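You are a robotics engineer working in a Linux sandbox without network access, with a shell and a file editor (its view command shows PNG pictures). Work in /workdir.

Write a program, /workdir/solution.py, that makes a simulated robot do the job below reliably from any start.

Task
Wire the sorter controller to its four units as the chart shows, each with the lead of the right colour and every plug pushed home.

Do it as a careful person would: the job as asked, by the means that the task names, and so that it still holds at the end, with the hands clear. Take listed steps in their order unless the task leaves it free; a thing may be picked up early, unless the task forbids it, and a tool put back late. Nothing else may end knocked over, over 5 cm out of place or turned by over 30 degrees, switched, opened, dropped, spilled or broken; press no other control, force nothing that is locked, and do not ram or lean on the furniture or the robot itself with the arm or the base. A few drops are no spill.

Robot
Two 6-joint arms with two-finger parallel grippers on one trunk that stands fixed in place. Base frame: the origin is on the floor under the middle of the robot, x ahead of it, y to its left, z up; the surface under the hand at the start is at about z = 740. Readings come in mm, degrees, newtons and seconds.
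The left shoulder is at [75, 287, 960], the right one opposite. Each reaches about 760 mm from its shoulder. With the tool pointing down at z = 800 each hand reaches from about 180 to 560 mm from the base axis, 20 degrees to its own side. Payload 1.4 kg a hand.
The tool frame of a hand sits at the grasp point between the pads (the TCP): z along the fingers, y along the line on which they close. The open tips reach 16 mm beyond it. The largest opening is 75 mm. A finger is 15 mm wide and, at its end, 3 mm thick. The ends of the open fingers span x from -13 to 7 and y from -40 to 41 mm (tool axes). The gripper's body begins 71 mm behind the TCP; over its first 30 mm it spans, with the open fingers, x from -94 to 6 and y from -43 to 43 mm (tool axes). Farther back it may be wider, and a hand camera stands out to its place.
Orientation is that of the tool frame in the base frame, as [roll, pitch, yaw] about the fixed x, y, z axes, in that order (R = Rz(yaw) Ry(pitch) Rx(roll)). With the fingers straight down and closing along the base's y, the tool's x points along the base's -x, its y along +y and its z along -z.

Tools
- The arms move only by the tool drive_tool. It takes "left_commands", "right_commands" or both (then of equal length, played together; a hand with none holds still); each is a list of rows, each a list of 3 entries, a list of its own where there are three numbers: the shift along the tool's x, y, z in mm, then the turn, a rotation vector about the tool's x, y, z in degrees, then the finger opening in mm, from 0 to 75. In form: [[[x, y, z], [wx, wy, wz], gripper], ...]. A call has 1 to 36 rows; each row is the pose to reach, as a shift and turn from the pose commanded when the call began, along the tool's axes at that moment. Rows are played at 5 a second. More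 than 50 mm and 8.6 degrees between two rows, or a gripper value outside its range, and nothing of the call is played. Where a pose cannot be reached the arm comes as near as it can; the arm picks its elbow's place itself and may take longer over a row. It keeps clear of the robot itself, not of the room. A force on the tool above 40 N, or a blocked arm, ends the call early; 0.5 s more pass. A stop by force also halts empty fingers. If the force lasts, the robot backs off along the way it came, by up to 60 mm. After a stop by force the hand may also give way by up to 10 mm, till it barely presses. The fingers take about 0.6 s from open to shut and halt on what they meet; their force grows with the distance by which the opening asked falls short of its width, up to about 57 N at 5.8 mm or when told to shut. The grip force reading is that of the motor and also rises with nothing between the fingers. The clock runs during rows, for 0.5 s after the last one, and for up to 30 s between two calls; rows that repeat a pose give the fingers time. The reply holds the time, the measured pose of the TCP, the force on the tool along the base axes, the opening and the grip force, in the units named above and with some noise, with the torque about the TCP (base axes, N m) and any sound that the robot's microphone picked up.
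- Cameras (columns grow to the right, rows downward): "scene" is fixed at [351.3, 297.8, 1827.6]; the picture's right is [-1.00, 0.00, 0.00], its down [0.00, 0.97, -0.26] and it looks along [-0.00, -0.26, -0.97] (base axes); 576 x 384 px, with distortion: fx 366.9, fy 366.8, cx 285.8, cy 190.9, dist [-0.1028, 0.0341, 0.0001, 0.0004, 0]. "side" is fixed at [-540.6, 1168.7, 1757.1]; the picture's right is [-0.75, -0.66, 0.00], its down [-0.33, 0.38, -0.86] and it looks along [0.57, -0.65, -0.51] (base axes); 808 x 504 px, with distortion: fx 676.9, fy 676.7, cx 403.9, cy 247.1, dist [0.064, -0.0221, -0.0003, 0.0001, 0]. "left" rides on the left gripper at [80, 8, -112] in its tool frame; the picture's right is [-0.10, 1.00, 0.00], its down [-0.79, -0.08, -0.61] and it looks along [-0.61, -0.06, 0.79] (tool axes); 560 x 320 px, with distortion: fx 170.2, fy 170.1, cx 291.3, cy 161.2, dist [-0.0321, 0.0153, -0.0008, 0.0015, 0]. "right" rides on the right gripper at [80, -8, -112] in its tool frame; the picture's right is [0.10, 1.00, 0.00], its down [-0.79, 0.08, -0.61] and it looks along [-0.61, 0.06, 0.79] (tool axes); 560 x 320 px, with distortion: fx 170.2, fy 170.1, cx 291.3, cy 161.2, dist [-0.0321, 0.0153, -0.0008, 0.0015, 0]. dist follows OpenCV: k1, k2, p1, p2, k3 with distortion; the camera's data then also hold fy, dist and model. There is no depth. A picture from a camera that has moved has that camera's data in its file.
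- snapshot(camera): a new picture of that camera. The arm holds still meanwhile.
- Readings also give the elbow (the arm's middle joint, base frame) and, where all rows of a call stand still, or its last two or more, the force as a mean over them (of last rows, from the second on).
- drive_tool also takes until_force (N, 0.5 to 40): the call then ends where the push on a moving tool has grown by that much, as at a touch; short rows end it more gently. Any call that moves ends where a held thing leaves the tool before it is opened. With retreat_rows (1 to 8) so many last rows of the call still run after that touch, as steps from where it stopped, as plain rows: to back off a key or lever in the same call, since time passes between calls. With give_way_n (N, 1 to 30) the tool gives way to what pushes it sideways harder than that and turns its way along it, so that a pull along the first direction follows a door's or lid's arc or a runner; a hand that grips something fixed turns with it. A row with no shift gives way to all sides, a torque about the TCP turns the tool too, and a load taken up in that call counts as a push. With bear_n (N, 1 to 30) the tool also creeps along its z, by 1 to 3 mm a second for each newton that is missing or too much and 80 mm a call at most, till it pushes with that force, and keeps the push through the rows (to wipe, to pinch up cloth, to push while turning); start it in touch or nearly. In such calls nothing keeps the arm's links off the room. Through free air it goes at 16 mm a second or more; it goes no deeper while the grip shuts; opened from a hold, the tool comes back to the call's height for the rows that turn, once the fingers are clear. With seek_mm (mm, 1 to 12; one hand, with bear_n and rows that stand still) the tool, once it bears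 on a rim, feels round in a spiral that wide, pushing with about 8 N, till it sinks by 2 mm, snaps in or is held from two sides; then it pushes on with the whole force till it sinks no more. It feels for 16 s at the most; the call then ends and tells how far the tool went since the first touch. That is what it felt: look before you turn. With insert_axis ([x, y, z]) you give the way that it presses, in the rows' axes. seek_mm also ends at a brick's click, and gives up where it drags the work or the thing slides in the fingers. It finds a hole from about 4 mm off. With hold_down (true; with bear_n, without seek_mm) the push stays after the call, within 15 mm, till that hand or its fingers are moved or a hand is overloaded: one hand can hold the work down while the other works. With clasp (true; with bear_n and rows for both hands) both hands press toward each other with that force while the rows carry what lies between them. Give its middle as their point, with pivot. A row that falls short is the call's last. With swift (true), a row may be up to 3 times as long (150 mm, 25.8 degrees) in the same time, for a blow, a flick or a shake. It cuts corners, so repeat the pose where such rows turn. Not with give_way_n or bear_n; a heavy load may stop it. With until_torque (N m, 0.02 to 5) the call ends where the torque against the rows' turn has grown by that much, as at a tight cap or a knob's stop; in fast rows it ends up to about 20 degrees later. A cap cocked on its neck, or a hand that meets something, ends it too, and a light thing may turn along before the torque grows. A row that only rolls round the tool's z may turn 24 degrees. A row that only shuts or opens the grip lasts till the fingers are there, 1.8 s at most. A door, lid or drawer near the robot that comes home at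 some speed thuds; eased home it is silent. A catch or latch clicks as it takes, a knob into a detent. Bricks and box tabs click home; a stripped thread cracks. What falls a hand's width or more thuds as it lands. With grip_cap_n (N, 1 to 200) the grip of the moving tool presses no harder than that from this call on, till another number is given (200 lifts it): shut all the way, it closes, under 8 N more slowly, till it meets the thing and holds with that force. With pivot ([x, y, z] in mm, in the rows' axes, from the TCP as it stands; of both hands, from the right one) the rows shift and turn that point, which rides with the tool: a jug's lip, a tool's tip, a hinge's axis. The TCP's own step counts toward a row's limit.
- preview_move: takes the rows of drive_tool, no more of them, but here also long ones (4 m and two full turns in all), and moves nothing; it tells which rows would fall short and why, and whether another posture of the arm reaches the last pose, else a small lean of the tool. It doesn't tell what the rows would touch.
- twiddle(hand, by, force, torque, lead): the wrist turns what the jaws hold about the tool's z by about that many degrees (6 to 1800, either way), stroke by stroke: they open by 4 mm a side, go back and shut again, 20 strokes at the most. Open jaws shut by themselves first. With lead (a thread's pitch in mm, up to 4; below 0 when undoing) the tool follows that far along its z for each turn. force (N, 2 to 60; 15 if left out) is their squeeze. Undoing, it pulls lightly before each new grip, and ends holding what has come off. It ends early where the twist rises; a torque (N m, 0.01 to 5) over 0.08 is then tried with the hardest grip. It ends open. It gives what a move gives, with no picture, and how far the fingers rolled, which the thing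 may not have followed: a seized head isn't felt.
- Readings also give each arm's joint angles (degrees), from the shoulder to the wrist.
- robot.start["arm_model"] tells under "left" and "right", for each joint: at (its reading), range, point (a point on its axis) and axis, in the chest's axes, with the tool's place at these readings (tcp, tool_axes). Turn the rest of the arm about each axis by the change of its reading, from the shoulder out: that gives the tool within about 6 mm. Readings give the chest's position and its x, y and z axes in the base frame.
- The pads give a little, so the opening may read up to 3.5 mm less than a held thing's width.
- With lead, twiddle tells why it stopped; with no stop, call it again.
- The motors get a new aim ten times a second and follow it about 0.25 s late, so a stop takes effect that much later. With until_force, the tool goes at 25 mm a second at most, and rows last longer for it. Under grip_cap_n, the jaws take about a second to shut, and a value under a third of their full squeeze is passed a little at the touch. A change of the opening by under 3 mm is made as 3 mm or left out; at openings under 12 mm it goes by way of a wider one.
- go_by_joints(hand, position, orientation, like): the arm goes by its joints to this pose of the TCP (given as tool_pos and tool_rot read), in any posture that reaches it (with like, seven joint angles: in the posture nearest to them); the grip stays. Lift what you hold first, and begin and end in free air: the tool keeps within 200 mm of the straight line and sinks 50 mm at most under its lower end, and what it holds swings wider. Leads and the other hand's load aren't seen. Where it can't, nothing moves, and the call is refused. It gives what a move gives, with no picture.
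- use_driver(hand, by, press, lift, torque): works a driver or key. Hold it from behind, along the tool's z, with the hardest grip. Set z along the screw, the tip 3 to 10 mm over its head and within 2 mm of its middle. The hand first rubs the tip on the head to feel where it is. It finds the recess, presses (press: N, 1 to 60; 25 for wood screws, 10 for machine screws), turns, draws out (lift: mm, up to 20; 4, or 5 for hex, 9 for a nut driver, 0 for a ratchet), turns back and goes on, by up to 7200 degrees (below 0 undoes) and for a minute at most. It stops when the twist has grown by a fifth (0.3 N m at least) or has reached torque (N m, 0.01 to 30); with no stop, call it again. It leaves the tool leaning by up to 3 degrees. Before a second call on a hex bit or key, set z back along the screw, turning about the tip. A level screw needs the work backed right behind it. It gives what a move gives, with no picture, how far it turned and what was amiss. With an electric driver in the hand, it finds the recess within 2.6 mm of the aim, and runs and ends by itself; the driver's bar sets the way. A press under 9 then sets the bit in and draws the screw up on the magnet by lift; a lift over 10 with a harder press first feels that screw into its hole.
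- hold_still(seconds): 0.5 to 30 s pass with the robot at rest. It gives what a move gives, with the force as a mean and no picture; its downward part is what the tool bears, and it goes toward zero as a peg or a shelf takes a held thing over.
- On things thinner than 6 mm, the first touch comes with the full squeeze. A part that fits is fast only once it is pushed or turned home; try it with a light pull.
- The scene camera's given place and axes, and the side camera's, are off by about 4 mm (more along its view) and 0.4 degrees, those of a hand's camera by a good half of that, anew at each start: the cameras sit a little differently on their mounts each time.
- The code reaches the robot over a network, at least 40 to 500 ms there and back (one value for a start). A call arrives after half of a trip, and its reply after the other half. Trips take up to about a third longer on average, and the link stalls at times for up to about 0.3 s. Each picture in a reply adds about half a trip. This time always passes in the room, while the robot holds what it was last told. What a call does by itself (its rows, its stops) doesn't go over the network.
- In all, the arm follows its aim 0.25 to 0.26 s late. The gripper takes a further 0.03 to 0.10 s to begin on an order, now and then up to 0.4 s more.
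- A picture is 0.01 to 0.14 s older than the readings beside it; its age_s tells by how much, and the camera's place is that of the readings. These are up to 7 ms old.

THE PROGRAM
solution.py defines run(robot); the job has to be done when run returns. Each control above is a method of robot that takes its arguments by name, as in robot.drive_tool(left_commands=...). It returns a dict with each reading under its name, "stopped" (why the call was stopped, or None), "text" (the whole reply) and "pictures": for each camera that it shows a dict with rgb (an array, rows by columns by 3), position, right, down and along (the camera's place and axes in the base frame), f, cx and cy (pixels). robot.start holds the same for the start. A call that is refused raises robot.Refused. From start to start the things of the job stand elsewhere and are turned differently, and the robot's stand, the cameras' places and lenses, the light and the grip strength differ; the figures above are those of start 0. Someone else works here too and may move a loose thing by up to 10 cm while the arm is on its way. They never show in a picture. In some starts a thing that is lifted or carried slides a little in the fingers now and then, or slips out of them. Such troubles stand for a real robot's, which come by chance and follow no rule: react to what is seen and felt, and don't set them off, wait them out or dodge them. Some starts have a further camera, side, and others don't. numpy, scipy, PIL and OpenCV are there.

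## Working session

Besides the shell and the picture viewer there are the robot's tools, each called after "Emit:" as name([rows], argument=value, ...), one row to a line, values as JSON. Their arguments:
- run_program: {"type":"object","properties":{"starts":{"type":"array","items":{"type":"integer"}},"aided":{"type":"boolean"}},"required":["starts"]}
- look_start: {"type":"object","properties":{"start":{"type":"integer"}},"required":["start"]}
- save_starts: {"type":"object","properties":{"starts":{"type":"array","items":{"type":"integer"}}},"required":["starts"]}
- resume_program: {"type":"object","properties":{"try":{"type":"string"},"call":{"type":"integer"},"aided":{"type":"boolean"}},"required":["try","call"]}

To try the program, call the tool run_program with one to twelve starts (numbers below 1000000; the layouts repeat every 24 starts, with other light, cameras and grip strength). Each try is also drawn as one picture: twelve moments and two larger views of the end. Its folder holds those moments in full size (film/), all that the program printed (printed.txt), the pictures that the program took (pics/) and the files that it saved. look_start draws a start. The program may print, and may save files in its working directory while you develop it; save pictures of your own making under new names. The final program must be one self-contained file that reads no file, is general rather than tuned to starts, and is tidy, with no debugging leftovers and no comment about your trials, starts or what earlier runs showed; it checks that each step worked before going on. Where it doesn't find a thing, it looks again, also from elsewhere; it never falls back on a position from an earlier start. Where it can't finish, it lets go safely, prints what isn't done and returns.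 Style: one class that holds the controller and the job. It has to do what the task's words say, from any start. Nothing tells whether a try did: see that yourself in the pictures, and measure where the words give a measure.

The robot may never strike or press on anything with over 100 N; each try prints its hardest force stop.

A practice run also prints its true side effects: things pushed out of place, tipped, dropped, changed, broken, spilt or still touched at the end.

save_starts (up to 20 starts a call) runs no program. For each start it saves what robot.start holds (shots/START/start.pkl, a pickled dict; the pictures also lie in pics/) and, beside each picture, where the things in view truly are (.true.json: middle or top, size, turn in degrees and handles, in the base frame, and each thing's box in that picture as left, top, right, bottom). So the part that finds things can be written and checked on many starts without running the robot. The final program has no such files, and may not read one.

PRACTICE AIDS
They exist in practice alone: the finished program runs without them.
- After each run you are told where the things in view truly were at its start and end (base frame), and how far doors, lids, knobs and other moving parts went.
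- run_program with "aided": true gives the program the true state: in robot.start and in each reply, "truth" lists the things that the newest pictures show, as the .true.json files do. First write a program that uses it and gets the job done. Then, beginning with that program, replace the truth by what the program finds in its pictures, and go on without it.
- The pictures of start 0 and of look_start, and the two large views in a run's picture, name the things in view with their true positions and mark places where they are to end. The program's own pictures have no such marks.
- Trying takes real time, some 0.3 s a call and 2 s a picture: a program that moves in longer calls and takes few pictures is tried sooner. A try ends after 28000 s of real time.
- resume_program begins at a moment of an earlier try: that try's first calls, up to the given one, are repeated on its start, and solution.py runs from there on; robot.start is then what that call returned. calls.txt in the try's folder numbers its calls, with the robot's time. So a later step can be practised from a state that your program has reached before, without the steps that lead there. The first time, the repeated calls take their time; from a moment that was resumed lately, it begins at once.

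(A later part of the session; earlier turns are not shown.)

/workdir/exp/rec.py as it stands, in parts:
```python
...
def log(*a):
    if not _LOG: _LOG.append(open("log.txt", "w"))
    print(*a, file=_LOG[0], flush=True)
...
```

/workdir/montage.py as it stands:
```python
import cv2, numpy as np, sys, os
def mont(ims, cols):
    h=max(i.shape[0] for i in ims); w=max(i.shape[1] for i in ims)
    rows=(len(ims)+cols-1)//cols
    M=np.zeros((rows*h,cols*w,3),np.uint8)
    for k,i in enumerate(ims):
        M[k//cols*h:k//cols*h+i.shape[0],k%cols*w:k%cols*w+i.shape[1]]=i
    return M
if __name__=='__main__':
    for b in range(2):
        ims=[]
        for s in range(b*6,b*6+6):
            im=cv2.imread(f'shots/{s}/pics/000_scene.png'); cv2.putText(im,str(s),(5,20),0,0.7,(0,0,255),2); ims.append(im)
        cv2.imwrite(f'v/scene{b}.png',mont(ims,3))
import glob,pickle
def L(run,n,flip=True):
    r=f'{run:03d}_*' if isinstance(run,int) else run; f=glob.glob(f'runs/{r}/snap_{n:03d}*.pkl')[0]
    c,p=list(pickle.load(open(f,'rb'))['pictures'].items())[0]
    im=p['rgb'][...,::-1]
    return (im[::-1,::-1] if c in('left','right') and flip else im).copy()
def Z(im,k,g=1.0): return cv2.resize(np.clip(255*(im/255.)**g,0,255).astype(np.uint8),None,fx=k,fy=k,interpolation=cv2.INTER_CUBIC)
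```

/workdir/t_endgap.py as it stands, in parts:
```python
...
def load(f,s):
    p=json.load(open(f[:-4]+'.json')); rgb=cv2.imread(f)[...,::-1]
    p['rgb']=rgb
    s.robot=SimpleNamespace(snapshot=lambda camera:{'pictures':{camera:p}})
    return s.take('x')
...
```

Emit:
run_program(starts=[159,154,168,169,170,171], aided=true)

```text
start 159: the program ran to its end; ended at 879 s after 433 calls; force stops 0; side effects: none; picture: runs/066_start159/film.png
truly, at the start (base frame, mm): yellow lead middle [260.0, 245.0, 720.0]; yellow plug middle [369.0, 421.0, 747.0], turned -98.0 degrees; yellow plug middle [311.0, 32.0, 751.0], turned -113.0 degrees; red lead middle [336.0, 225.0, 743.0]; red plug middle [384.0, 376.0, 747.0], turned -84.0 degrees; red plug middle [414.0, 87.0, 747.0], turned -84.0 degrees; white lead middle [392.0, -161.0, 743.0]; white plug middle [457.0, 43.0, 747.0], turned -84.0 degrees; white plug middle [500.0, -345.0, 747.0], turned -84.0 degrees; blue lead middle [312.0, -173.0, 743.0]; blue plug middle [400.0, -41.0, 747.0], turned -100.0 degrees; blue plug middle [351.0, -327.0, 747.0], turned -100.0 degrees
truly, at the end (base frame, mm): yellow lead middle [349.0, 170.0, 758.0]; yellow plug middle [476.0, 295.0, 778.0], turned -90.0 degrees; yellow plug middle [475.0, 30.0, 778.0], turned -89.0 degrees; red lead middle [393.0, 59.0, 772.0]; red plug middle [474.0, 190.0, 778.0], turned -90.0 degrees; red plug middle [474.0, -70.0, 778.0], turned -90.0 degrees; white lead middle [347.0, -52.0, 756.0]; white plug middle [474.0, 80.0, 778.0], turned -92.0 degrees; white plug middle [474.0, -180.0, 778.0], turned -90.0 degrees; blue lead middle [400.0, -153.0, 759.0]; blue plug middle [476.0, -20.0, 778.0],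 turned -90.0 degrees; blue plug middle [475.0, -285.0, 778.0], turned -90.0 degrees; bearing ball middle [397.0, -613.0, 761.0], turned -90.0 degrees; bearing ball middle [439.0, -613.0, 761.0], turned -90.0 degrees; sorting cup middle [493.0, -535.0, 762.0], turned -90.0 degrees; bearing ball middle [397.0, -655.0, 761.0], turned -90.0 degrees
All eight plugs are home.

start 154: the program ran to its end; ended at 3293 s after 1884 calls; force stops 2, the hardest at 40 N; side effects: sorter yellow lead a on the floor; sorter yellow lead b on the floor; sorter red lead b on the floor; sorter white lead a on the floor; sorter white lead b on the floor; picture: runs/066_start154/film.png
truly, at the start (base frame, mm): yellow lead middle [331.0, 230.0, 744.0]; yellow plug middle [404.0, 431.0, 747.0], turned -85.0 degrees; yellow plug middle [435.0, 43.0, 747.0], turned -87.0 degrees; red lead middle [330.0, 236.0, 744.0]; red plug middle [407.0, 376.0, 747.0], turned -94.0 degrees; red plug middle [376.0, 84.0, 748.0], turned -97.0 degrees; white lead middle [399.0, -204.0, 743.0]; white plug middle [450.0, 4.0, 747.0], turned -80.0 degrees; white plug middle [520.0, -380.0, 747.0], turned -80.0 degrees; blue lead middle [369.0, -274.0, 744.0]; blue plug middle [436.0, -131.0, 747.0], turned -92.0 degrees; blue plug middle [431.0, -420.0, 747.0], turned -91.0 degrees
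truly, at the end (base frame, mm): yellow lead middle [285.0, 36.0, 12.0]; yellow plug middle [315.0, -105.0, 9.0], turned -175.0 degrees; red lead middle [282.0, 253.0, 18.0]; red plug middle [197.0, 103.0, 54.0], turned -149.0 degrees; red plug middle [378.0, 405.0, 10.0], turned -149.0 degrees; white lead middle [242.0, -289.0, 5.0]; white plug middle [252.0, -231.0, 7.0], turned -47.0 degrees; white plug middle [130.0, -230.0, 7.0], turned -176.0 degrees; blue lead middle [395.0, -155.0, 772.0]; blue plug middle [475.0, -285.0, 778.0], turned 88.0 degrees; blue plug middle [475.0, -20.0, 778.0], turned 90.0 degrees; bearing ball middle [397.0, -613.0, 761.0], turned -90.0 degrees; sorting cup middle [493.0, -535.0, 762.0], turned -90.0 degrees; bearing ball middle [439.0, -613.0, 761.0], turned -90.0 degrees; bearing ball middle [397.0, -655.0, 761.0], turned -90.0 degrees; bearing ball middle [439.0, -655.0, 761.0], turned -90.0 degrees
Not plugged home: SENSOR, GATES, A, B, D, BELT

start 168: the program ran to its end; ended at 740 s after 399 calls; force stops 0; side effects: none; picture: runs/066_start168/film.png
truly, at the start (base frame, mm): yellow lead middle [353.0, 197.0, 743.0]; yellow plug middle [455.0, 386.0, 747.0], turned -94.0 degrees; yellow plug middle [429.0, -3.0, 747.0], turned -94.0 degrees; red lead middle [392.0, 200.0, 743.0]; red plug middle [458.0, 343.0, 747.0], turned -91.0 degrees; red plug middle [451.0, 53.0, 747.0], turned -91.0 degrees; white lead middle [414.0, -306.0, 743.0]; white plug middle [458.0, -80.0, 747.0], turned -78.0 degrees; white plug middle [538.0, -462.0, 747.0], turned -78.0 degrees; blue lead middle [430.0, -294.0, 743.0]; blue plug middle [530.0, -171.0, 747.0], turned -105.0 degrees; blue plug middle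 [454.0, -451.0, 747.0], turned -105.0 degrees; scrap tray middle [558.0, 530.0, 755.0], turned -90.0 degrees; hand wheel middle [368.0, 735.0, 748.0], turned -90.0 degrees; sorting cup middle [493.0, -585.0, 762.0], turned -90.0 degrees
truly, at the end (base frame, mm): yellow lead middle [349.0, 119.0, 755.0]; yellow plug middle [476.0, 245.0, 778.0], turned -90.0 degrees; yellow plug middle [476.0, -20.0, 778.0], turned -90.0 degrees; red lead middle [394.0, 9.0, 764.0]; red plug middle [474.0, 140.0, 778.0], turned -90.0 degrees; red plug middle [474.0, -120.0, 778.0], turned -90.0 degrees; white lead middle [351.0, -128.0, 757.0]; white plug middle [474.0, 30.0, 778.0], turned -90.0 degrees; white plug middle [474.0, -230.0, 778.0], turned -90.0 degrees; blue lead middle [400.0, -202.0, 760.0]; blue plug middle [475.0, -70.0, 778.0], turned -90.0 degrees; blue plug middle [475.0, -335.0, 778.0], turned -90.0 degrees; sorting cup middle [493.0, -585.0, 762.0], turned -90.0 degrees; bearing ball middle [397.0, -663.0, 761.0], turned -90.0 degrees; bearing ball middle [439.0, -663.0, 761.0], turned -90.0 degrees; bearing ball middle [397.0, -705.0, 761.0], turned -90.0 degrees
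All eight plugs are home.

start 169: the program ran to its end; ended at 616 s after 376 calls; force stops 3, the hardest at 41 N; side effects: none; picture: runs/066_start169/film.png
truly, at the start (base frame, mm): yellow lead middle [309.0, 313.0, 716.0]; yellow plug middle [405.0, 492.0, 749.0], turned -95.0 degrees; yellow plug middle [371.0, 103.0, 750.0], turned -112.0 degrees; red lead middle [442.0, 374.0, 743.0]; red plug middle [548.0, 491.0, 747.0], turned -109.0 degrees; red plug middle [454.0, 217.0, 747.0], turned -109.0 degrees; white lead middle [463.0, -142.0, 743.0]; white plug middle [510.0, 67.0, 747.0], turned -79.0 degrees; white plug middle [587.0, -316.0, 747.0], turned -79.0 degrees; blue lead middle [510.0, -148.0, 743.0]; blue plug middle [502.0, 14.0, 747.0], turned -63.0 degrees; blue plug middle [635.0, -243.0, 747.0], turned -63.0 degrees; bearing ball middle [447.0, -555.0, 761.0], turned -90.0 degrees; bearing ball middle [489.0, -513.0, 761.0], turned -90.0 degrees; ball rest middle [468.0, -555.0, 747.0], turned -90.0 degrees; bearing ball middle [447.0, -597.0, 761.0], turned -90.0 degrees
truly, at the end (base frame, mm): yellow lead middle [398.0, 265.0, 755.0]; yellow plug middle [526.0, 395.0, 778.0], turned -90.0 degrees; yellow plug middle [526.0, 130.0, 778.0], turned -90.0 degrees; red lead middle [443.0, 160.0, 769.0]; red plug middle [524.0, 290.0, 778.0], turned -90.0 degrees; red plug middle [524.0, 30.0, 778.0], turned -90.0 degrees; white lead middle [398.0, 43.0, 756.0]; white plug middle [524.0, 180.0, 778.0], turned -90.0 degrees; white plug middle [523.0, -81.0, 778.0], turned -88.0 degrees; blue lead middle [449.0, -57.0, 758.0]; blue plug middle [526.0, 80.0, 778.0], turned -90.0 degrees; blue plug middle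 [525.0, -185.0, 778.0], turned -90.0 degrees; bearing ball middle [447.0, -513.0, 761.0], turned -90.0 degrees; bearing ball middle [447.0, -555.0, 761.0], turned -90.0 degrees; bearing ball middle [489.0, -513.0, 761.0], turned -90.0 degrees; bearing ball middle [447.0, -597.0, 761.0], turned -90.0 degrees
All eight plugs are home.

start 170: the program ran to its end; ended at 597 s after 370 calls; force stops 1, the hardest at 40 N; side effects: none; picture: runs/066_start170/film.png
truly, at the start (base frame, mm): yellow lead middle [332.0, 160.0, 743.0]; yellow plug middle [441.0, 344.0, 747.0], turned -96.0 degrees; yellow plug middle [400.0, -44.0, 747.0], turned -96.0 degrees; red lead middle [387.0, 143.0, 743.0]; red plug middle [447.0, 289.0, 747.0], turned -89.0 degrees; red plug middle [452.0, -1.0, 747.0], turned -89.0 degrees; white lead middle [304.0, -298.0, 713.0]; white plug middle [404.0, -121.0, 749.0], turned -97.0 degrees; white plug middle [355.0, -509.0, 752.0], turned -115.0 degrees; blue lead middle [394.0, -271.0, 743.0]; blue plug middle [498.0, -151.0, 747.0], turned -107.0 degrees; blue plug middle [413.0, -429.0, 747.0], turned -107.0 degrees
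truly, at the end (base frame, mm): yellow lead middle [398.0, 61.0, 756.0]; yellow plug middle [526.0, 195.0, 778.0], turned -90.0 degrees; yellow plug middle [525.0, -70.0, 778.0], turned -90.0 degrees; red lead middle [447.0, -41.0, 759.0]; red plug middle [524.0, 90.0, 778.0], turned -90.0 degrees; red plug middle [524.0, -170.0, 778.0], turned -90.0 degrees; white lead middle [397.0, -151.0, 756.0]; white plug middle [524.0, -20.0, 778.0], turned -89.0 degrees; white plug middle [524.0, -280.0, 778.0], turned -90.0 degrees; blue lead middle [450.0, -253.0, 758.0]; blue plug middle [526.0, -120.0, 778.0], turned -90.0 degrees; blue plug middle [525.0, -385.0, 778.0], turned -90.0 degrees; hand wheel middle [418.0, 685.0, 748.0], turned -90.0 degrees; sorting cup middle [543.0, -635.0, 762.0], turned -90.0 degrees; bearing ball middle [447.0, -713.0, 761.0], turned -90.0 degrees; scrap tray middle [608.0, 480.0, 755.0], turned -90.0 degrees
All eight plugs are home.

start 171: the program ran to its end; ended at 721 s after 409 calls; force stops 1, the hardest at 40 N; side effects: none; picture: runs/066_start171/film.png
truly, at the start (base frame, mm): yellow lead middle [304.0, 208.0, 743.0]; yellow plug middle [350.0, 418.0, 747.0], turned -78.0 degrees; yellow plug middle [433.0, 37.0, 747.0], turned -78.0 degrees; red lead middle [355.0, 263.0, 743.0]; red plug middle [424.0, 405.0, 747.0], turned -93.0 degrees; red plug middle [411.0, 115.0, 747.0], turned -93.0 degrees; white lead middle [248.0, -222.0, 707.0]; white plug middle [294.0, -14.0, 755.0], turned -67.0 degrees; white plug middle [346.0, -398.0, 749.0], turned -84.0 degrees; blue lead middle [317.0, -152.0, 743.0]; blue plug middle [417.0, -29.0, 747.0], turned -105.0 degrees; blue plug middle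 [341.0, -309.0, 747.0], turned -105.0 degrees
truly, at the end (base frame, mm): yellow lead middle [348.0, 160.0, 756.0]; yellow plug middle [476.0, 295.0, 778.0], turned -90.0 degrees; yellow plug middle [476.0, 30.0, 778.0], turned -90.0 degrees; red lead middle [397.0, 59.0, 759.0]; red plug middle [474.0, 190.0, 778.0], turned -90.0 degrees; red plug middle [474.0, -70.0, 778.0], turned -90.0 degrees; white lead middle [348.0, -48.0, 759.0]; white plug middle [474.0, 80.0, 778.0], turned -90.0 degrees; white plug middle [474.0, -180.0, 778.0], turned -90.0 degrees; blue lead middle [400.0, -153.0, 758.0]; blue plug middle [476.0, -20.0, 778.0], turned -90.0 degrees; blue plug middle [475.0, -285.0, 778.0], turned -90.0 degrees; bearing ball middle [397.0, -613.0, 761.0], turned -90.0 degrees; sorting cup middle [493.0, -535.0, 762.0], turned -90.0 degrees; bearing ball middle [439.0, -613.0, 761.0], turned -90.0 degrees; bearing ball middle [397.0, -655.0, 761.0], turned -90.0 degrees
All eight plugs are home.
```

```bash
cd /workdir && cp v/final_026.py solution.py && python3 sm.py '066_start154' | cut -c1-210; ls -la runs/066_start154/rec.pkl
```

```text
066_start154 13D ok, 
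 40 A: haul right 11 pinch0.0 pinch0.0 pinch0.0 59GATES ok, 87CX ok, 
 116 A: haul right 15 pinch0.0 pinch0.0 pinch0.0 136COUNTER ok, 
 160 A: l[31,0,30,0,-12]X 
 168 A: haul right 14 pinch2.9 
 188 shift A: lX SWEEP- w15.0 put[-28,115 
 212 B: no haul [0.1 
 215 B: 
 215 unplug C: w15.0 HEARD(pop) p-14! put[-28,-25 seatC,1.8,0.26,-1.00 
 235 B: haul left 21 pinch5.1 
 249 B: haul right 7 pinch14.7 
 265 B: haul right 8 pinch14.7 
 287 BELT: haul right 8 pinch3.2 303SENSOR ok, 
 327 A: l w15.0 pitch-7 f p22! 
 356 BELT: rX 362BELTX ok, 
 390 B: haul left 23 pinch6.4 
 405 B: haul right 4 pinch3.8 
 424 C: rX w15.0 put[-28,-25 
 452 B: haul right 16 pinch3.2 STOP(out of reach) STOP(out of reach) STOP(out of reach) 
 472 B: l[22,0,26,-2,12] w13.1 put[-28,120 
 492 B: l[38,1,30,2,-12] w12.8 put[-28,230 
 511 B: l SWEEP w19.8 w13.1 put[-28,230 
 538 B: 
 538 unplug SENSOR: w15.0 HEARD(pop) p-14! put[-28,290 seatSENSOR,-0.1,0.31,-1.00 
 557 B: 
 557 unplug A: w15.0 HEARD(pop) p-14! put[-28,-120 seatA,3.7,0.09,-1.00 
 582 C: no haul [0.5 
 591 C: lX 
 605 C: 
 605 unplug D: w15.0 HEARD(pop) p-14! put[-28,120 seatD,3.6,0.08,-1.00 
 626 shift C: r[38,1,30,0,0] w15.0 put[-28,-230 
 647 D: haul right 3 pinch3.2 
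 664 B: r SWEEP STOP(stopped in row 1 (right hand) w3.2 
 692 A: l w19.5 EDGE-33 w15.0 f p22 f p22 f p22 f p22 p27 seatGATES,3.1,0.83,1.00 seatA,7.8,0.77,-0.62 
 733 push again GATES: w15.0 p22 p27 p31 
 747 push again A: w15.4 p22 p27 p31! seatA,1.5,0.84,-0.61 
 761 push again A: w15.0 p22 p27 STOP(stopped in row 9 (left hand)) p31 p16 STOP(out of reach) seatA,1.3,0.86,-0.47 
 778 push again A: w15.0 p22 p27 p31 seatA,0.8,0.82,-0.48 
 794 B: haul left 5 pinch3.5 HEARD(pop) HEARD(pop) seatGATES,3.8,0.42,0.79 seatGATES,2.7,0.53,1.00 seatA,-2.8,0.11,-1.00 seatA,0.8,0.17,-1.00 seatBELT,4.1,0.26,-1.00 seatBELT,3.8,0.35,-1.00 
 829 B: 
 829 unplug GATES: w15.0 HEARD(pop) p-14 put[-28,135 seatGATES,2.6,0.18,-1.00 
 852 SENSOR: lX SWEEP- w12.8 put[-28,280 
 881 GATES: l w12.8 f p22 f f f f f p22 f f f f put[-28,185 
 947 SENSOR: l[38,1,26,2,0] w13.1 put[-28,310 
 970 GATES: l[38,1,30,-2,0] w15.4 f f f f f f f f f f put[-28,190 HEARD(thud, thud, thud) 
 1114 C: haul right 18 pinch3.5 
 1129 C: r[38,1,26,-2,0] w19.5 EDGE33 w13.1 put[-28,-245 
 1155 BELT: r[38,0,34,0,0] w14.7 HEARD(thud, thud) f p22! 
 1179 C: r[38,1,34,0,-12] w13.1 put[-28,-245 
 1226 unplug BELT: w15.0 HEARD(pop) p-14! put[-28,-185 seatBELT,3.3,0.06,-1.00 
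 1349 push again COUNTER: w15.0 p22 p27 p31 
 1443 C: 
 1443 unplug COUNTER: w15.0 HEARD(pop) p-14 put[-28,-290 seatCOUNTER,2.5,0.17,0.00 
 1462 C: rX w13.1 put[-28,-350 
 1478 C: r[22,0,34,0,-12] w15.0 HEARD(thud, thud) f p22 p27! 
 1580 unplug C: w15.0 HEARD(pop) p-14! p-21! put[-28,-25 seatC,6.7,0.17,-1.00 
 1605 C: r w15.0 pitch-13 put[-28,120 
 1652 C: haul left 3 pinch3.5 
 1671 COUNTER: l SWEEP w13.1 put[-28,120 1692C ok, 1718COUNTER ok, 
END 3292.7 ['SENSOR', 'GATES', 'A', 'B', 'D', 'BELT'] Counter({'A': 12, 'D': 12, 'GATES': 11, 'B': 10, 'BELT': 10, 'SENSOR': 10, 'C': 3, 'COUNTER': 1}) Counter({'A': 1, 'C': 1, 'D': 0, 'GATES': 0, 'COUNTER': 0,
-rw-r--r-- 1 agent agent 383934556 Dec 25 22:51 runs/066_start154/rec.pkl
```

View /workdir/runs/066_start154/film.png

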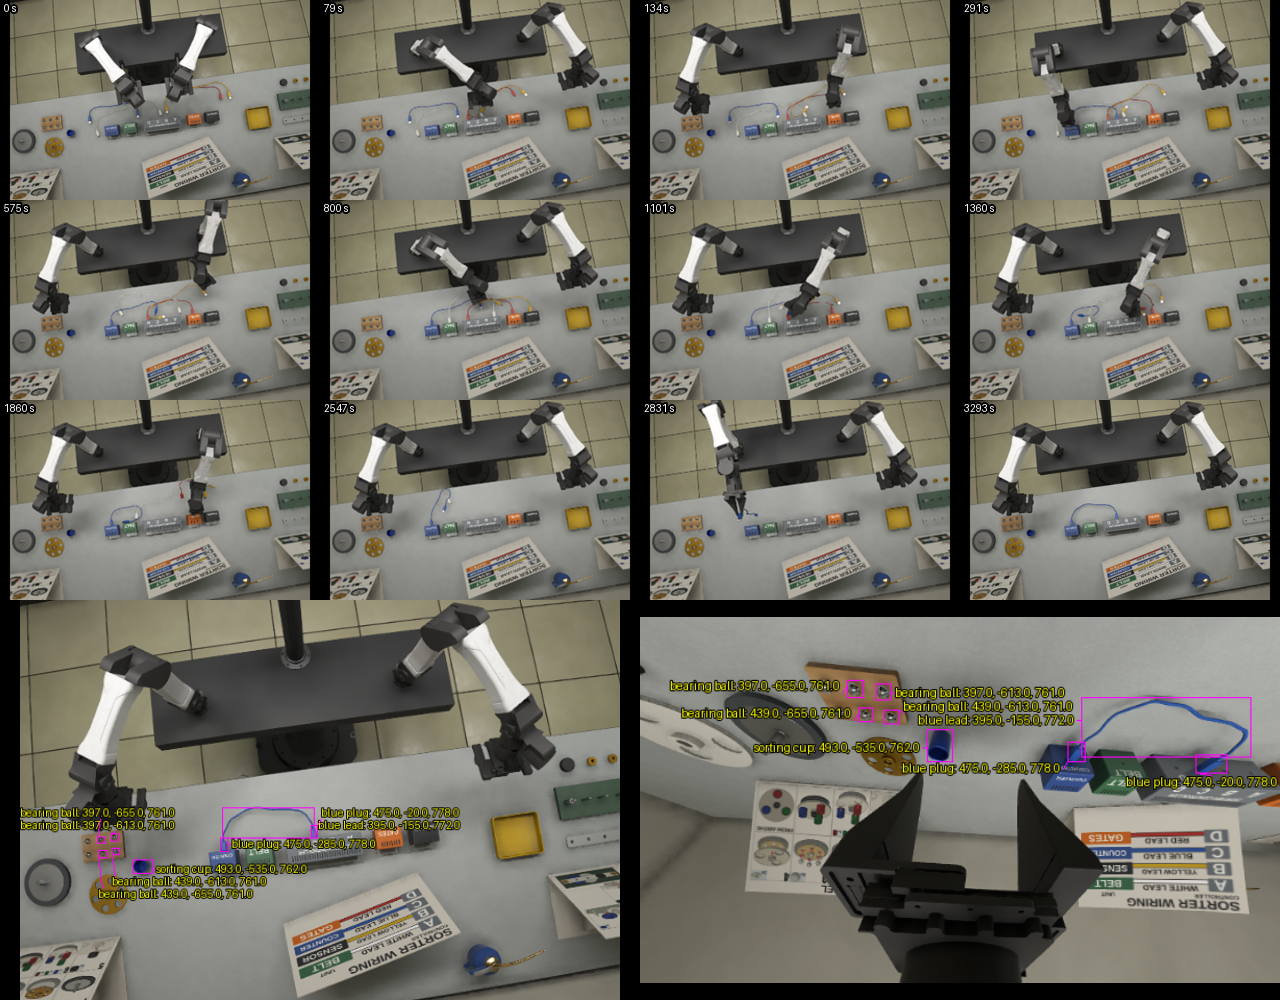

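```bash
cd /workdir && python3 - <<'EOF'
import pickle
f=open('runs/066_start154/rec.pkl','rb'); import os; os.makedirs('runs/066a_start154',exist_ok=True); g=open('runs/066a_start154/rec.pkl','wb')
for i in range(330): pickle.dump(pickle.load(f),g)
EOF
python3 t_truth.py 066a_start154 wy 0 300 | tr ';' '\n' | awk 'NR<=60' | tr '\n' ';' | cut -c1-2600; echo; sed -n 1,200p runs/066_start154/log.txt | awk '$1<=62' | grep -v "seat\|feel\|follow\|trim\|suits" | cut -c1-200 | tail -22; cat show.py | head -20; for r in 050_start106 055_start130 048_start82; do python3 sm.py $r | cut -c1-160; done
```

```text
0 y(-72,427,7|5,0) y(-41,39,7|3,0) w(-24,1,7|10,0) w(46,-383,7|10,0) ; 25 y(-108,290,7|32,0) y(-67,24,7|108,-4) ; 27 y(-109,287,7|34,0) y(-64,24,8|125,0) w(-13,2,7|13,0) ; 30 y(-62,24,8|128,0) w(-9,7,7|16,0) ; 31 y(-111,283,7|38,0) ; 32 y(-111,283,7|34,0) ; 33 y(-63,23,8|131,0) w(-9,9,7|19,0) ; 46 y(-111,282,7|31,0) y(-63,23,7|134,-1) w(-10,12,7|23,0) ; 48 y(-109,283,7|27,0) y(-68,28,7|136,0) w(-14,19,7|25,0) ; 49 y(-75,30,7|142,0) w(-20,27,7|31,0) ; 50 y(-110,283,7|31,0) y(-73,29,7|145,0) w(-18,28,7|34,0) ; 51 y(-109,283,7|26,0) ; 52 y(-110,283,7|30,0) w(-17,27,7|31,0) ; 53 y(-109,284,7|25,0) y(-72,32,7|142,0) ; 55 y(-110,284,7|35,0) w(46,-383,7|6,0) ; 56 y(-110,284,7|31,0) y(-63,39,7|137,0) w(-9,30,7|26,0) ; 70 y(-114,274,7|25,0) ; 133 y(-66,34,7|139,0) w(-11,27,7|27,0) ; 134 y(-63,36,7|131,0) w(-9,22,7|19,0) ; 181 y(-71,63,7|116,0) w(-23,36,7|5,0) w(22,-343,7|-10,0) ; 182 y(-65,65,7|119,0) w(-15,40,7|7,0) w(23,-340,7|1,0) ; 203 y(-64,60,7|121,0) w(-13,37,7|10,0) ; 205 y(-112,278,7|24,0) y(-13,43,7|101,0) w(-25,115,21|0,-1) w(-13,-302,7|-19,0) ; 207 w(-25,115,7|0,-1) ; 224 y(-111,282,7|28,0) y(-13,36,7|100,0) w(-22,114,7|4,-5) w(-13,-300,7|-13,0) ; 243 y(-11,28,7|97,0)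 ; 244 y(-9,11,7|92,0) ; 257 y(-11,11,7|95,1) ; 259 y(-12,5,7|98,1) ; 262 y(-12,11,7|98,1) ; 273 y(-12,5,7|99,1) ; 276 y(-12,10,7|98,0) ; 296 w(-11,-298,7|-11,0) ; 298 w(-55,-226,7|20,-1) ; 299 w(-55,-227,7|27,0) ; ;

11 view right [-174.2 -365.8 112.5] 0.97 w1.5(-28,2,14,0) w1.3(47,-382,8,0) y2.0(-40,40,7,0) y1.9(-71,429,11,0) b*2.0(-44,-425,-3,0) b2.0(-39,-135,-1,0) r1.9(-96,80,-3,-1) r1.8(-66,373,3,0)
13 view right [-175.1 79.3 113.4] 0.97 w1.5(-28,2,14,0) w1.3(47,-382,8,0) y*2.2(-40,39,5,0) y1.9(-71,429,11,0) b2.0(-44,-425,-3,0) b2.0(-39,-135,-1,0) r*2.0(-95,77,-8,0) r1.8(-66,373,3,0)
13 == connect D 27.8
13 pick {'hand': 'right', 'tilt': 38, 'slant': 1, 'opening': 34, 'ahead': 0, 'aside': 0, 'lift': 0, 'roll': 0, 'crossed': np.False_} 0.00
20    miss [1.3 4.8 4.0] [-1.7, -1.8, 0.7]
22    miss [0.1 -0.1 0.2] [-0.4, -1.0, 2.6]
23    shut 15.4 57.1
24    grip [0.0 0.0 0.4] [-0.0 -1.7 0.0] 0.64 tip [-22.8 -0.5 -7.4] row 0.87
26    grip [0.0 -0.1 -0.4] [0.0 -1.0 0.0] 0.73 tip [-22.7 -0.1 -7.5] row 0.82
33    heard snap
33    push 22 0 [13.4 0.3 -0.2] {'snap'}
40 view right [-98.6 6.7 111.4] 0.93 w*1.9(-9,8,19,0) w1.3(47,-382,8,0) y*2.0(-58,22,127,0) y1.9(-71,429,11,0) b*2.0(-38,-136,-2,0) b2.0(-44,-425,-3,0) r*1.8(-111,220,26,0)
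40 == connect A 79.0
40 haul right 11 [-100.7 -51.5 57.2 0.8] 0 25 0 28
43    aim [-2.0 0.8 3.0] 0.86 20.1
49    pinch 0.0 [-92.7 -49.3 5.3] [-0.5, -2.4, 7.6]
51    pinch 0.0 [-94.5 -46.8 5.1] [-0.9, -1.6, 7.2]
53    pinch 0.0 [-97.1 -44.2 4.6] [-0.9, -2.3, 9.1]
54    pinched {'white': 0.0, 'yellow': 0.0, 'blue': 0.0, 'red': 0.0}
59 view left [-172.6 220.5 114.4] 0.94 w1.9(-9,8,19,0) w1.3(47,-382,8,0) y*2.1(-107,283,28,0) y2.0(-58,22,127,0) b2.0(-38,-136,-2,0) b2.0(-44,-425,-3,0) r*2.1(-111,214,25,0)
59 == connect GATES 115.4
59 pick {'hand': 'left', 'tilt': 38, 'slant': 1, 'opening': 34, 'ahead': 0, 'aside': 0, 'lift': 0, 'roll': 0, 'crossed': np.False_} 0.00
"""show.py RUN n1 n2 ... : crops of the hand pictures of a recorded run"""
from dev import *
from montage import mont
import sys
def crop(o,n,K=3,box=(75,215,200,380)):
    c,p=list(o['pictures'].items())[0]; im=p['rgb'][...,::-1]
    if c in('left','right'): im=im[::-1,::-1]
    if box: im=im[box[0]:box[1],box[2]:box[3]]
    im=cv2.resize(np.uint8(255*(im/255.)**.8),None,fx=K,fy=K,interpolation=cv2.INTER_CUBIC); cv2.putText(im,f'{n}{c[0]}',(3,16),0,.6,(255,0,255),2); return im
if __name__=='__main__':
    R=records(sys.argv[1]); full='f' in sys.argv; ns=[int(a) for a in sys.argv[2:] if a!='f']
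    near=lambda n:next(k for k in range(n,0,-1) if R[k][0]=='snapshot')
    ims=[crop(R[near(n)][2],near(n),1,None) if full else crop(R[near(n)][2],near(n),2.5,(100,240,190,370)) for n in ns]
    cv2.imwrite('/workdir/v/a.png',mont(ims,min(len(ims),3 if full else 4)))
050_start106 26D ok, 51A ok, 
 80 B: haul right 8 pinch3.4 97CX ok, 
 132 BELT: no haul [0.5 
 134 GATES: l[38,0,34,0,0] w15.0 f p22! seatSENSOR,-0.2,0.51,-1.00 
 160 B: rX w3.4 172COUNTER ok, 
 206 B: rX w15.0 pitch-5 f p22 p27! 
 235 SENSOR: l w15.3 pitch-11 f f p22 p27 seatSENSOR,4.6,0.92,1.00 
 258 push again SENSOR: w15.0 p22! 
 273 BELT: haul right 11 pinch3.4 
 294 BELT: haul right 10 pinch3.4 
 311 BELT: r w15.0 f p22! seatCOUNTER,2.7,0.70,0.00 
 332 push again COUNTER: w15.0 p22 p27 p31 seatSENSOR,1.4,0.93,1.00 
 359 push again SENSOR: w15.0 p22 p27 p31 
END 738.6 [] Counter({'BELT': 2, 'B': 1}) Counter({'D': 0, 'A': 0, 'B': 0, 'C': 0, 'BELT': 0, 'GATES': 0, 'COUNTER': 0, 'SENSOR': 0})
055_start130 13D ok, 
 36 A: r[38,1,34,0,12]X 
 42 A: l[31,0,30,2,-12]X 
 48 A: haul right 10 pinch0.0 pinch0.0 pinch0.0 68CX ok, 96A[31,0,30,2,-12]X ok, 127GATES[38,0,34,0,0] ok, 
 160 BELT: haul right 3 pinch3.1 
 175 B: r[12,0,26,2,-12] w15.0 put[-28,20 
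 195 B: no haul [0.6 
 198 B: 
 198 unplug C: w15.0 HEARD(pop) p-14! put[-28,-25 seatC,2.0,0.16,-1.00 
 217 B: r[38,1,34,0,-12] 
 227 B: r[38,1,34,0,-12] SWEEP- w15.3 pitch-10 f f f p22 p27 seatB,5.2,0.71,1.00 
 258 push again B: w15.0 p22! 
 272 C: rX SWEEP w15.0 f f p22 p27! 304SENSOR ok, 330BELT ok, 353COUNTER ok, 
 387 push again D: w15.0 p22 p27 p31 
END 745.4 [] Counter({'A': 3, 'B': 2}) Counter({'D': 0, 'A': 0, 'C': 0, 'GATES': 0, 'BELT': 0, 'B': 0, 'SENSOR': 0, 'COUNTER': 0})
048_start82 16A ok, 
 42 B: r[38,1,30,0,0] SWEEP w14.7 f p22! 
 74 D: l[38,1,34,0,-12]X w15.0 put[-28,-75 
 99 D: r w15.0 pitch-7 f f p22 f f p22 f f f p22 f f p22 f put[-28,-75 140CX ok, 
 164 D: haul right 5 pinch3.1 179COUNTER ok, 
 204 BELT: r[31,0,26,2,-12] 
 210 D: rX w14.7 pitch-8 f p22 f f p22 p27 seatD,3.5,0.08,-1.00 
 242 shift GATES: l[12,0,34,0,0] w15.0 put[-28,185 260SENSOR ok, 287BELT[31,0,30,0,-12] ok, 313GATES ok, 337DX ok, 
END 690.7 [] Counter({'D': 3, 'BELT': 1}) Counter({'GATES': 1, 'A': 0, 'B': 0, 'D': 0, 'C': 0, 'COUNTER': 0, 'BELT': 0, 'SENSOR': 0})
```

```bash
cd /workdir && sed -n 1,260p src/60_plan.py
```

```text
    # ------------------------------------------------------------------ room and reach

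    def socket_pose(self, socket, x=0.0, y=0.0, z=0.0):
        return self.pose((x, self.SOCKETS[socket] + y, self.SOCKET_Z + z))

    def hand_points(self, opening):
        """Points on the fingers, the gripper's body and the camera, in the tool frame."""
        shares = np.linspace(0, 0.5, 5)[:, None, None, None]
        finger = (self.FINGER[:, None] * shares + self.FINGER * (1 - shares)).reshape(-1, 3) + (0, opening / 2, 0)
        blocks = [self.grid(*np.linspace(low, high, 7).T) for low, high in self.HAND_BLOCKS]
        return np.vstack([finger, finger * (1, -1, 1), *blocks])

    @staticmethod
    def distance(points, solids):
        """How near the points come to any of the solids; below zero if inside."""
        return min(np.maximum(low - points, points - high).max(1).min() for low, high in solids)

    def clearance(self, pose, opening):
        """How far the hand keeps from the boxes, the seated plugs and the other things on the bench."""
        seated = [((-50, self.SOCKETS[socket] - 8, 30), (0, self.SOCKETS[socket] + 8, 45)) for socket in self.seated]
        return self.distance(self.apply(pose, self.hand_points(opening)), [*self.row_solids(), *seated, *self.KEEP_OUT])

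    def neighbours(self, plug):
        return [other for plugs in self.loose.values() for other in plugs if other is not plug]

    def elbow_room(self, pose, opening, plug):
        """How far the hand keeps from the loose plugs but this one."""
        points = self.apply(pose, self.hand_points(opening))
        solids = [self.body_solid(), ((-42, -4, -7), (12, 4, 4))]
        return min([50.0] + [self.distance(self.apply(np.linalg.inv(other.pose), points), solids)
                             for other in self.neighbours(plug)])

    def ease(self, hand, pose):
        """How easily a hand takes a pose; below zero if it is out of reach."""
        aim, limits = self.as_read(hand, pose), self.arms[hand].limits
        joints, miss = self.solve_joints(hand, aim)
        if miss > 1 or np.minimum(joints - limits[:, 0], limits[:, 1] - joints).min() < 5:
            return -50.0
        points = self.apply(aim, self.hand_points(0))
        margin = np.maximum(points[:, 0] - self.ROBOT_FRONT[0], points[:, 2] - self.ROBOT_FRONT[1]).min()
        return min(joints[2] - 35, 3 * (168 - joints[2]), 100.0 if margin > 0 else margin)

    def best_hand(self, *poses):
        """The hand that takes all the poses most easily, and how easily; the one at work is preferred."""
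        eases = {hand: min(self.ease(hand, pose) for pose in poses) for hand in self.HANDS}
        hand = max(eases, key=lambda hand: eases[hand] + 12 * (eases[hand] > 12 and not self.arms[hand].parked))
        return hand, eases[hand]

    def seat_pose(self, socket):
        """The tool's pose with a plug pushed home."""
        return self.hand_pose(self.apply(self.socket_pose(socket), self.GRIP))

    def new_grasp(self, **choices):
        """A way to take a plug: the plain one, but for the given choices."""
        plain = dict(hand=None, tilt=self.TILT, slant=1, opening=30, ahead=0, aside=0, lift=0, roll=0, crossed=False)
        return SimpleNamespace(**{**plain, **choices})

    def grasp_pose(self, pose, grasp, back=0.0, up=0.0):
        """The tool's pose at the grip on a plug in that pose, or so far back and up from it."""
        yaw, pitch, _ = self.angles(pose)
        x, y, z = self.apply(pose, self.GRIP + (grasp.ahead, 0, 0))
        lowest = 0.5 + grasp.opening / 2 * abs(np.sin(np.radians(grasp.roll)))
        tip = self.apply(self.pose((x, y, max(z, lowest)), yaw), (-back, grasp.aside, up + grasp.lift))
        return self.hand_pose(tip, yaw, grasp.tilt + np.clip(pitch, -14, 5), grasp.roll)

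    def grasp_path(self, pose, grasp):
        return [self.grasp_pose(pose, grasp, back * grasp.slant, up) for back, up in (*self.APPROACH, (0, 0))]

    def plan_grasp(self, plug, socket):
        """The hand, its stance and its opening for a plug, or None if the fingers cannot get at it."""
        for ahead, (tilt, slant) in product((0, self.FRONT_GRIP), self.STANCES):
            grasp = self.new_grasp(tilt=tilt, slant=slant, ahead=ahead, crossed=self.crossed(plug) > 0.07)
            if self.fit_fingers(plug, grasp):
                path = self.grasp_path(plug.pose, grasp)
                for poses in ([path[0], path[3], self.seat_pose(socket)], path[::3]):
                    grasp.hand, ease = self.best_hand(*poses)
                    if min(ease, self.ease(grasp.hand, path[1])) >= 0:
                        return grasp
        return None

    def fit_fingers(self, plug, grasp):
        """Sets a grasp's opening, shift and roll to suit the room round a plug; tells whether any do."""
        for rolls in ((0,), (-12, 12)):
            options = []
            for grasp.roll in rolls:
                for grasp.opening, grasp.aside in ((34, 0), (30, 0), (30, 2), (30, -2), (26, 0), (26, 2), (26, -2)):
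                    path = self.grasp_path(plug.pose, grasp)[1:]
                    if all(self.clearance(pose, grasp.opening) > 4 for pose in path[::-1]):
                        play = grasp.opening / 2 - 8 - abs(grasp.aside)
                        room = min(self.elbow_room(path[-1], grasp.opening, plug), play)
                        options.append((room, grasp.opening, grasp.aside, grasp.roll))
            if options and max(options)[0] > 1.5:
                _, grasp.opening, grasp.aside, grasp.roll = max(options)
                return True
        return False

    def on_its_side(self, hand, socket):
        """Whether the hand holds a plug by its broad faces, so that its flat pin would not enter."""
        return self.colour_of(socket) not in self.ROUND and self.reading[hand + "_width"] <= self.BODY[2]

    def suits(self, hand, grip, socket):
        """Whether the hand can push a plug home as it holds it."""
        pose = self.socket_pose(socket) @ np.linalg.inv(grip)
        low = self.apply(pose, self.hand_points(15))[:, 2].min()
        log(self.robot.n, "   suits", f1((self.clearance(pose, 15), low, self.ease(hand, pose))))  # dbg
        held = self.holds_plug(hand) and not self.on_its_side(hand, socket)
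        return held and self.clearance(pose, 15) > 2 and low > 20 and self.ease(hand, pose) > -5

    # ------------------------------------------------------------------ order of work

    def colour_of(self, socket):
        return next(colour for colour, sockets in self.CHART.items() if socket in sockets)

    def other_end(self, socket):
        return next(end for end in self.CHART[self.colour_of(socket)] if end != socket)

    def empty_sockets(self, colour):
        return [socket for socket in self.CHART[colour] if socket not in self.seated]

    def plug_for(self, socket):
        """The loose plug that belongs in a socket, as it was last seen, or None."""
        colour = self.colour_of(socket)
        plugs, (inner, outer) = self.loose[colour], self.CHART[colour]
        side = np.sign(self.SOCKETS[outer])
        plugs = sorted(plugs, key=lambda plug: side * plug.pose[1, 3])
        if len(plugs) == 1 and len(self.empty_sockets(colour)) == 2:
            return plugs[0] if (side * plugs[0].pose[1, 3] > 215) == (socket == outer) else None
        return plugs[0 if socket == inner else -1] if plugs else None

    def lane_gap(self, socket, pose):
        """How far the grip on a plug in that pose is from the lead that hangs from a socket."""
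        x, y, _ = self.apply(pose, self.GRIP)
        return np.hypot(min(x + 85, 0), y - self.SOCKETS[socket])

    def covers(self, socket, pose):
        """How much the lead from a socket would be in the way of a plug in that pose.

        Where it hangs in the air this goes up to 1; where it sags toward its other end, to 0.3.
        """
        toward = sum(self.SOCKETS[end] - self.SOCKETS[socket] for end in self.CHART[self.colour_of(socket)])
        aside = np.linspace(0, min(abs(toward), 200), 50)
        course = np.c_[-np.interp(aside, *self.SAG), self.SOCKETS[socket] + np.sign(toward) * aside]
        gap = np.linalg.norm(course - self.apply(pose, self.GRIP)[:2], axis=1).min()
        return max(np.clip((44 - self.lane_gap(socket, pose)) / 24, 0, 1), np.clip((36 - gap) / 60, 0, 0.3))

    def crossed(self, plug):
        """The share of a plug's length along which other leads show on both its sides."""
        sides = [self.apply(plug.pose, self.grid(np.arange(-30, 21, 2.0), [y], [5])) for y in (-12, 12)]
        return min(self.sample(plug.view.others[plug.colour], self.pixels(plug.view, side)).mean() for side in sides)

    def strain(self, plug, socket, y):
        """What speaks against taking a plug there: it would tug at its other end, or drag that off the bench."""
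        end = self.other_end(socket)
        if end in self.seated:
            return 3 * max(0, abs(y - self.SOCKETS[end]) - 320)
        others = [other.pose[:2, 3] for other in self.loose[plug.colour] if other is not plug]
        own_x, own_y = plug.pose[:2, 3]
        return sum((0.3 if min(x, own_x) > -125 else 5) * max(0, abs(y - place) - abs(own_y - place) - 80)
                   for x, place in others)

    def free_spot(self, plug, socket, hand, tilt):
        """A clear place for a plug that the hand reaches at that tilt, and from which it can go to its socket."""
        def cost(spot):
            x, y = spot[:2, 3]
            crowd = sum(max(0, 55 - np.hypot((x - other.pose[0, 3]) / 2, y - other.pose[1, 3]))
                        for other in self.neighbours(plug))
            lanes = sum(self.covers(other, spot) * (5 if other in self.seated else 1)
                        for other in self.SOCKETS if other != socket)
            ways = 0.15 * abs(y - self.SOCKETS[socket]) + 0.6 * abs(y - plug.pose[1, 3])
            again = sum(max(0, 50 - np.hypot(x - place[0], y - place[1])) for place in self.tried_at[socket])
            return 6 * crowd + 3 * again + 200 * lanes + self.strain(plug, socket, y) + ways - x

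        spots = sorted(map(self.pose, self.grid((-28, -45, -65, -85), np.arange(-430, 431, 5.0), [7])), key=cost)
        for spot in spots[:120]:
            tip = self.apply(spot, self.GRIP)
            poses = [self.hand_pose(tip + (0, 0, up), 0, tilt) for up in (0, self.CARRY_HEIGHT)]
            reached = all(self.ease(hand, pose) > 0 for pose in poses)
            if reached and self.best_hand(self.hand_pose(tip), self.seat_pose(socket))[1] > 0:
                return spot
        return spots[0]

    def cost(self, socket):
        """What speaks against filling a socket next.

        The controller's ends come first, for they lie close together and the other ends would
        shove them into each other; if it can be helped, no lead is hung or drawn over a loose plug.
        """
        plug, cost = self.plug_for(socket), 2.0 * self.failures[socket]
        if plug is None:
            return cost - 3
        inner, outer = self.CHART[plug.colour]
        if socket == outer:
            cost += 3 * (inner not in self.seated) + 4 * any(ends[0] not in self.seated for ends in self.CHART.values())
        low, high = sorted((plug.pose[1, 3], self.SOCKETS[socket]))
        for other in self.neighbours(plug):
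            cost += 3 * self.covers(socket, other.pose) + 1.2 * (low < other.pose[1, 3] < high)
        cost += 8 * self.crossed(plug) + 30 * (self.waits_for.get(socket) in self.open_sockets())
        cost -= np.interp(plug.pose[0, 3], (-140, -90), (0.7, 0))
        cost -= 12 * (self.stranded(plug) and self.failures[socket] < 2)
        return cost + 0.4 * self.arms[self.HANDS[int(self.SOCKETS[socket] < 0)]].parked

    def stranded(self, plug):
        """Whether a plug lies at the bench's edge or deep among the boxes, where later leads would cut it off."""
        x, y = plug.pose[:2, 3]
        return bool(x < -152 or x > (12 if abs(y) < 352 else 70))

    def open_sockets(self):
        return [socket for socket in self.SOCKETS
                if socket not in self.seated and self.failures[socket] < self.MOST_FAILURES]

    def in_lane(self, socket):
        """The other sockets whose loose plugs lie where this one's lead would hang."""
        plugs = {other: self.plug_for(other) for other in self.open_sockets() if other != socket}
        return [other for other, plug in plugs.items()
                if plug is not None and self.covers(socket, plug.pose) > 0.5 and self.shifts[other] < 3]

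    def next_step(self):
        """The socket whose plug is next, and whether that goes in or only out of the way."""
        socket = min(self.open_sockets(), key=self.cost)
        plug = self.plug_for(socket)
        if plug is None:
            return socket, True
        urgent = self.stranded(plug)
        if self.in_lane(socket) and not urgent:
            socket, urgent = self.in_lane(socket)[0], True
        inner = self.CHART[self.colour_of(socket)][0]
        early = urgent and socket != inner and inner in self.open_sockets() and self.shifts[socket] < 3
        return socket, not (early or self.in_lane(socket))
```

```bash
cd /workdir && rm -rf runs/066a_start154 && python3 - <<'EOF'
import glob,re,collections
rows=[]
for f in sorted(glob.glob('runs/0[3-6]*/log.txt')):
    L=open(f).read().splitlines(); e=[l for l in L if l.startswith('END') and '[' in l and 'Counter' in l]
    if not e: continue
    t=float(e[0].split()[1]); ok=e[0].split()[2]=='[]'
    st=[l for l in L if ' == ' in l]
    steps=len({l.split()[0] for l in st}); un=sum('unplug' in l for l in st)
    rows.append((t,steps,un,ok,f.split('/')[1]))
rows.sort()
print(len(rows),'runs; ok',sum(r[3] for r in rows))
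print('ok, longest:',[r[:3]+r[4:] for r in rows if r[3]][-12:])
print('failed:',[r[:3]+r[4:] for r in rows if not r[3]])
print('unplugs in ok runs',collections.Counter(r[2] for r in rows if r[3]))
EOF
grep " == " runs/066_start154/log.txt | awk '{print NR": "$1" "$3" "$4" "$NF}' | sed -n 20,45p | tr '\n' '|'; echo; python3 sm.py '066_start159' '066_start16*' '066_start17*' | cut -c1-170 | grep -v "push again [A-Z]*: w1[45].[0-9] p22 p27 p31 *$"; ls -l --time-style=full-iso runs/066*/log.txt | awk '{print $7,$9}'
```

```text
108 runs; ok 103
ok, longest: [(645.3, 15, 0, '031_start34'), (654.7, 13, 0, '048_start79'), (661.8, 15, 0, '055_start131'), (675.4, 18, 1, '049_start81'), (681.1, 12, 0, '050_start92'), (690.7, 14, 0, '048_start82'), (704.0, 13, 0, '038_start55'), (720.6, 19, 0, '066_start171'), (738.6, 16, 0, '050_start106'), (739.8, 19, 0, '066_start168'), (745.4, 19, 1, '055_start130'), (878.6, 19, 0, '066_start159')]
failed: [(477.9, 30, 0, '052_start114'), (544.9, 9, 0, '052_start107'), (611.9, 16, 1, '038_start30'), (774.8, 20, 0, '050_start98'), (3292.7, 60, 8, '066_start154')]
unplugs in ok runs Counter({0: 94, 1: 9})
20: 362 connect BELT 669.8|21: 390 connect B 720.2|22: 405 connect B 751.4|23: 424 connect C 795.8|24: 452 connect B 840.4|25: 472 connect B 874.9|26: 492 connect B 907.6|27: 511 connect B 937.1|28: 538 connect B 980.3|29: 538 unplug SENSOR 980.3|30: 557 connect B 1022.5|31: 557 unplug A 1022.5|32: 582 connect C 1072.2|33: 591 connect C 1092.8|34: 605 connect C 1123.4|35: 605 unplug D 1123.4|36: 626 shift C 1166.6|37: 647 connect D 1209.2|38: 664 connect B 1243.4|39: 692 connect A 1293.5|40: 733 push again 1373.5|41: 747 push again 1400.5|42: 761 push again 1427.5|43: 778 push again 1457.3|44: 794 connect B 1488.0|45: 829 connect B 1555.2|
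066_start159 
 13 shift B: l[12,0,34,0,0] w15.1 put[-28,140 
 40 shift BELT: r[38,1,30,0,12] w14.8 put[-28,-360 60C ok, 84DX ok, 108A ok, 131B ok, 155COUNTER[38,0,34,0,0] ok, 180BELT ok, 206GATES[38,0,34,0,0] ok, 
 231 SENSOR: l[38,0,34,0,0] w15.1 pitch7 f f f p22 f p22 f p22 f f p22 p27 seatSENSOR,-0.4,0.31,-1.00 269SENSOR ok, 
END 878.6 [] Counter({'SENSOR': 1}) Counter({'B': 1, 'BELT': 1, 'C': 0, 'D': 0, 'A': 0, 'COUNTER': 0, 'GATES': 0, 'SENSOR': 0})
066_start168 
 13 shift C: haul right 7 pinch2.8 28B ok, 51D ok, 74A[38,1,26,2,0] ok, 
 101 C: r[38,1,30,0,0]X w14.7 pitch20 f f p22 STOP(stopped in row 10 (right han) p27 p16 seatC,5.9,0.68,1.00 
 126 push again C: w14.7 p22 p27! 
 141 COUNTER: r w15.0 put[-28,-245 158GATES ok, 181SENSOR ok, 205BELT[38,1,34,0,12] ok, 233COUNTER ok, 
END 739.8 [] Counter({'COUNTER': 1}) Counter({'C': 1, 'B': 0, 'D': 0, 'A': 0, 'COUNTER': 0, 'GATES': 0, 'SENSOR': 0, 'BELT': 0})
066_start169 
 13 shift COUNTER: haul right 5 pinch3.2 29B ok, 52A ok, 75C ok, 99D ok, 124GATES ok, 152SENSOR ok, 
 177 COUNTER: r[38,1,30,0,0] STOP(stopped in row 1 (right hand) w14.8 f p22! 202BELT ok, 
 236 push again SENSOR: w14.8 STOP(stopped in row 9 (left hand)) p22 p16 STOP(stopped in row 10 (left hand) p27 p16 STOP(stopped in row 9 (left hand)) p31 p16 
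 326 push again BELT: w15.1 p22 p27 STOP(stopped in row 8 (right hand) p31 p16 
END 616.3 [] Counter() Counter({'COUNTER': 1, 'B': 0, 'A': 0, 'C': 0, 'D': 0, 'GATES': 0, 'SENSOR': 0, 'BELT': 0})
066_start170 
 13 shift BELT: r[31,0,34,0,0] w14.9 put[-28,-415 29B ok, 52C ok, 75D ok, 100A ok, 123COUNTER ok, 150BELT ok, 174GATES ok, 
 198 SENSOR: l w15.2 f p22 f p22 p27! 
 340 push again SENSOR: w15.2 p22 p27 STOP(stopped in row 8 (left hand)) p31 p16 
END 597.2 [] Counter() Counter({'BELT': 1, 'B': 0, 'C': 0, 'D': 0, 'A': 0, 'COUNTER': 0, 'GATES': 0, 'SENSOR': 0})
066_start171 
 14 A: l[3,0,34,0,0] w15.1 put[-45,-120 34C ok, 59D ok, 84BX ok, 
 107 A: haul left 4 STOP(out of reach) pinch0.0 pinch0.0 pinch0.0 
 129 COUNTER: r[38,0,34,0,0] w15.1 f f p22 p27 seatCOUNTER,4.4,0.92,0.00 
 152 push again COUNTER: w15.1 p22! 167A ok, 191BELT ok, 217GATES ok, 242SENSOR[38,0,34,0,0] ok, 
 351 push again A: w15.1 p22 p27 STOP(stopped in row 9 (left hand)) p31 p16 
END 720.6 [] Counter({'A': 1}) Counter({'A': 0, 'C': 0, 'D': 0, 'B': 0, 'COUNTER': 0, 'BELT': 0, 'GATES': 0, 'SENSOR': 0})
22:51:09.101895645 runs/066_start154/log.txt
21:24:04.223635112 runs/066_start159/log.txt
21:20:09.852708118 runs/066_start168/log.txt
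21:18:07.859620081 runs/066_start169/log.txt
21:17:22.675858664 runs/066_start170/log.txt
21:19:04.447622468 runs/066_start171/log.txt
```

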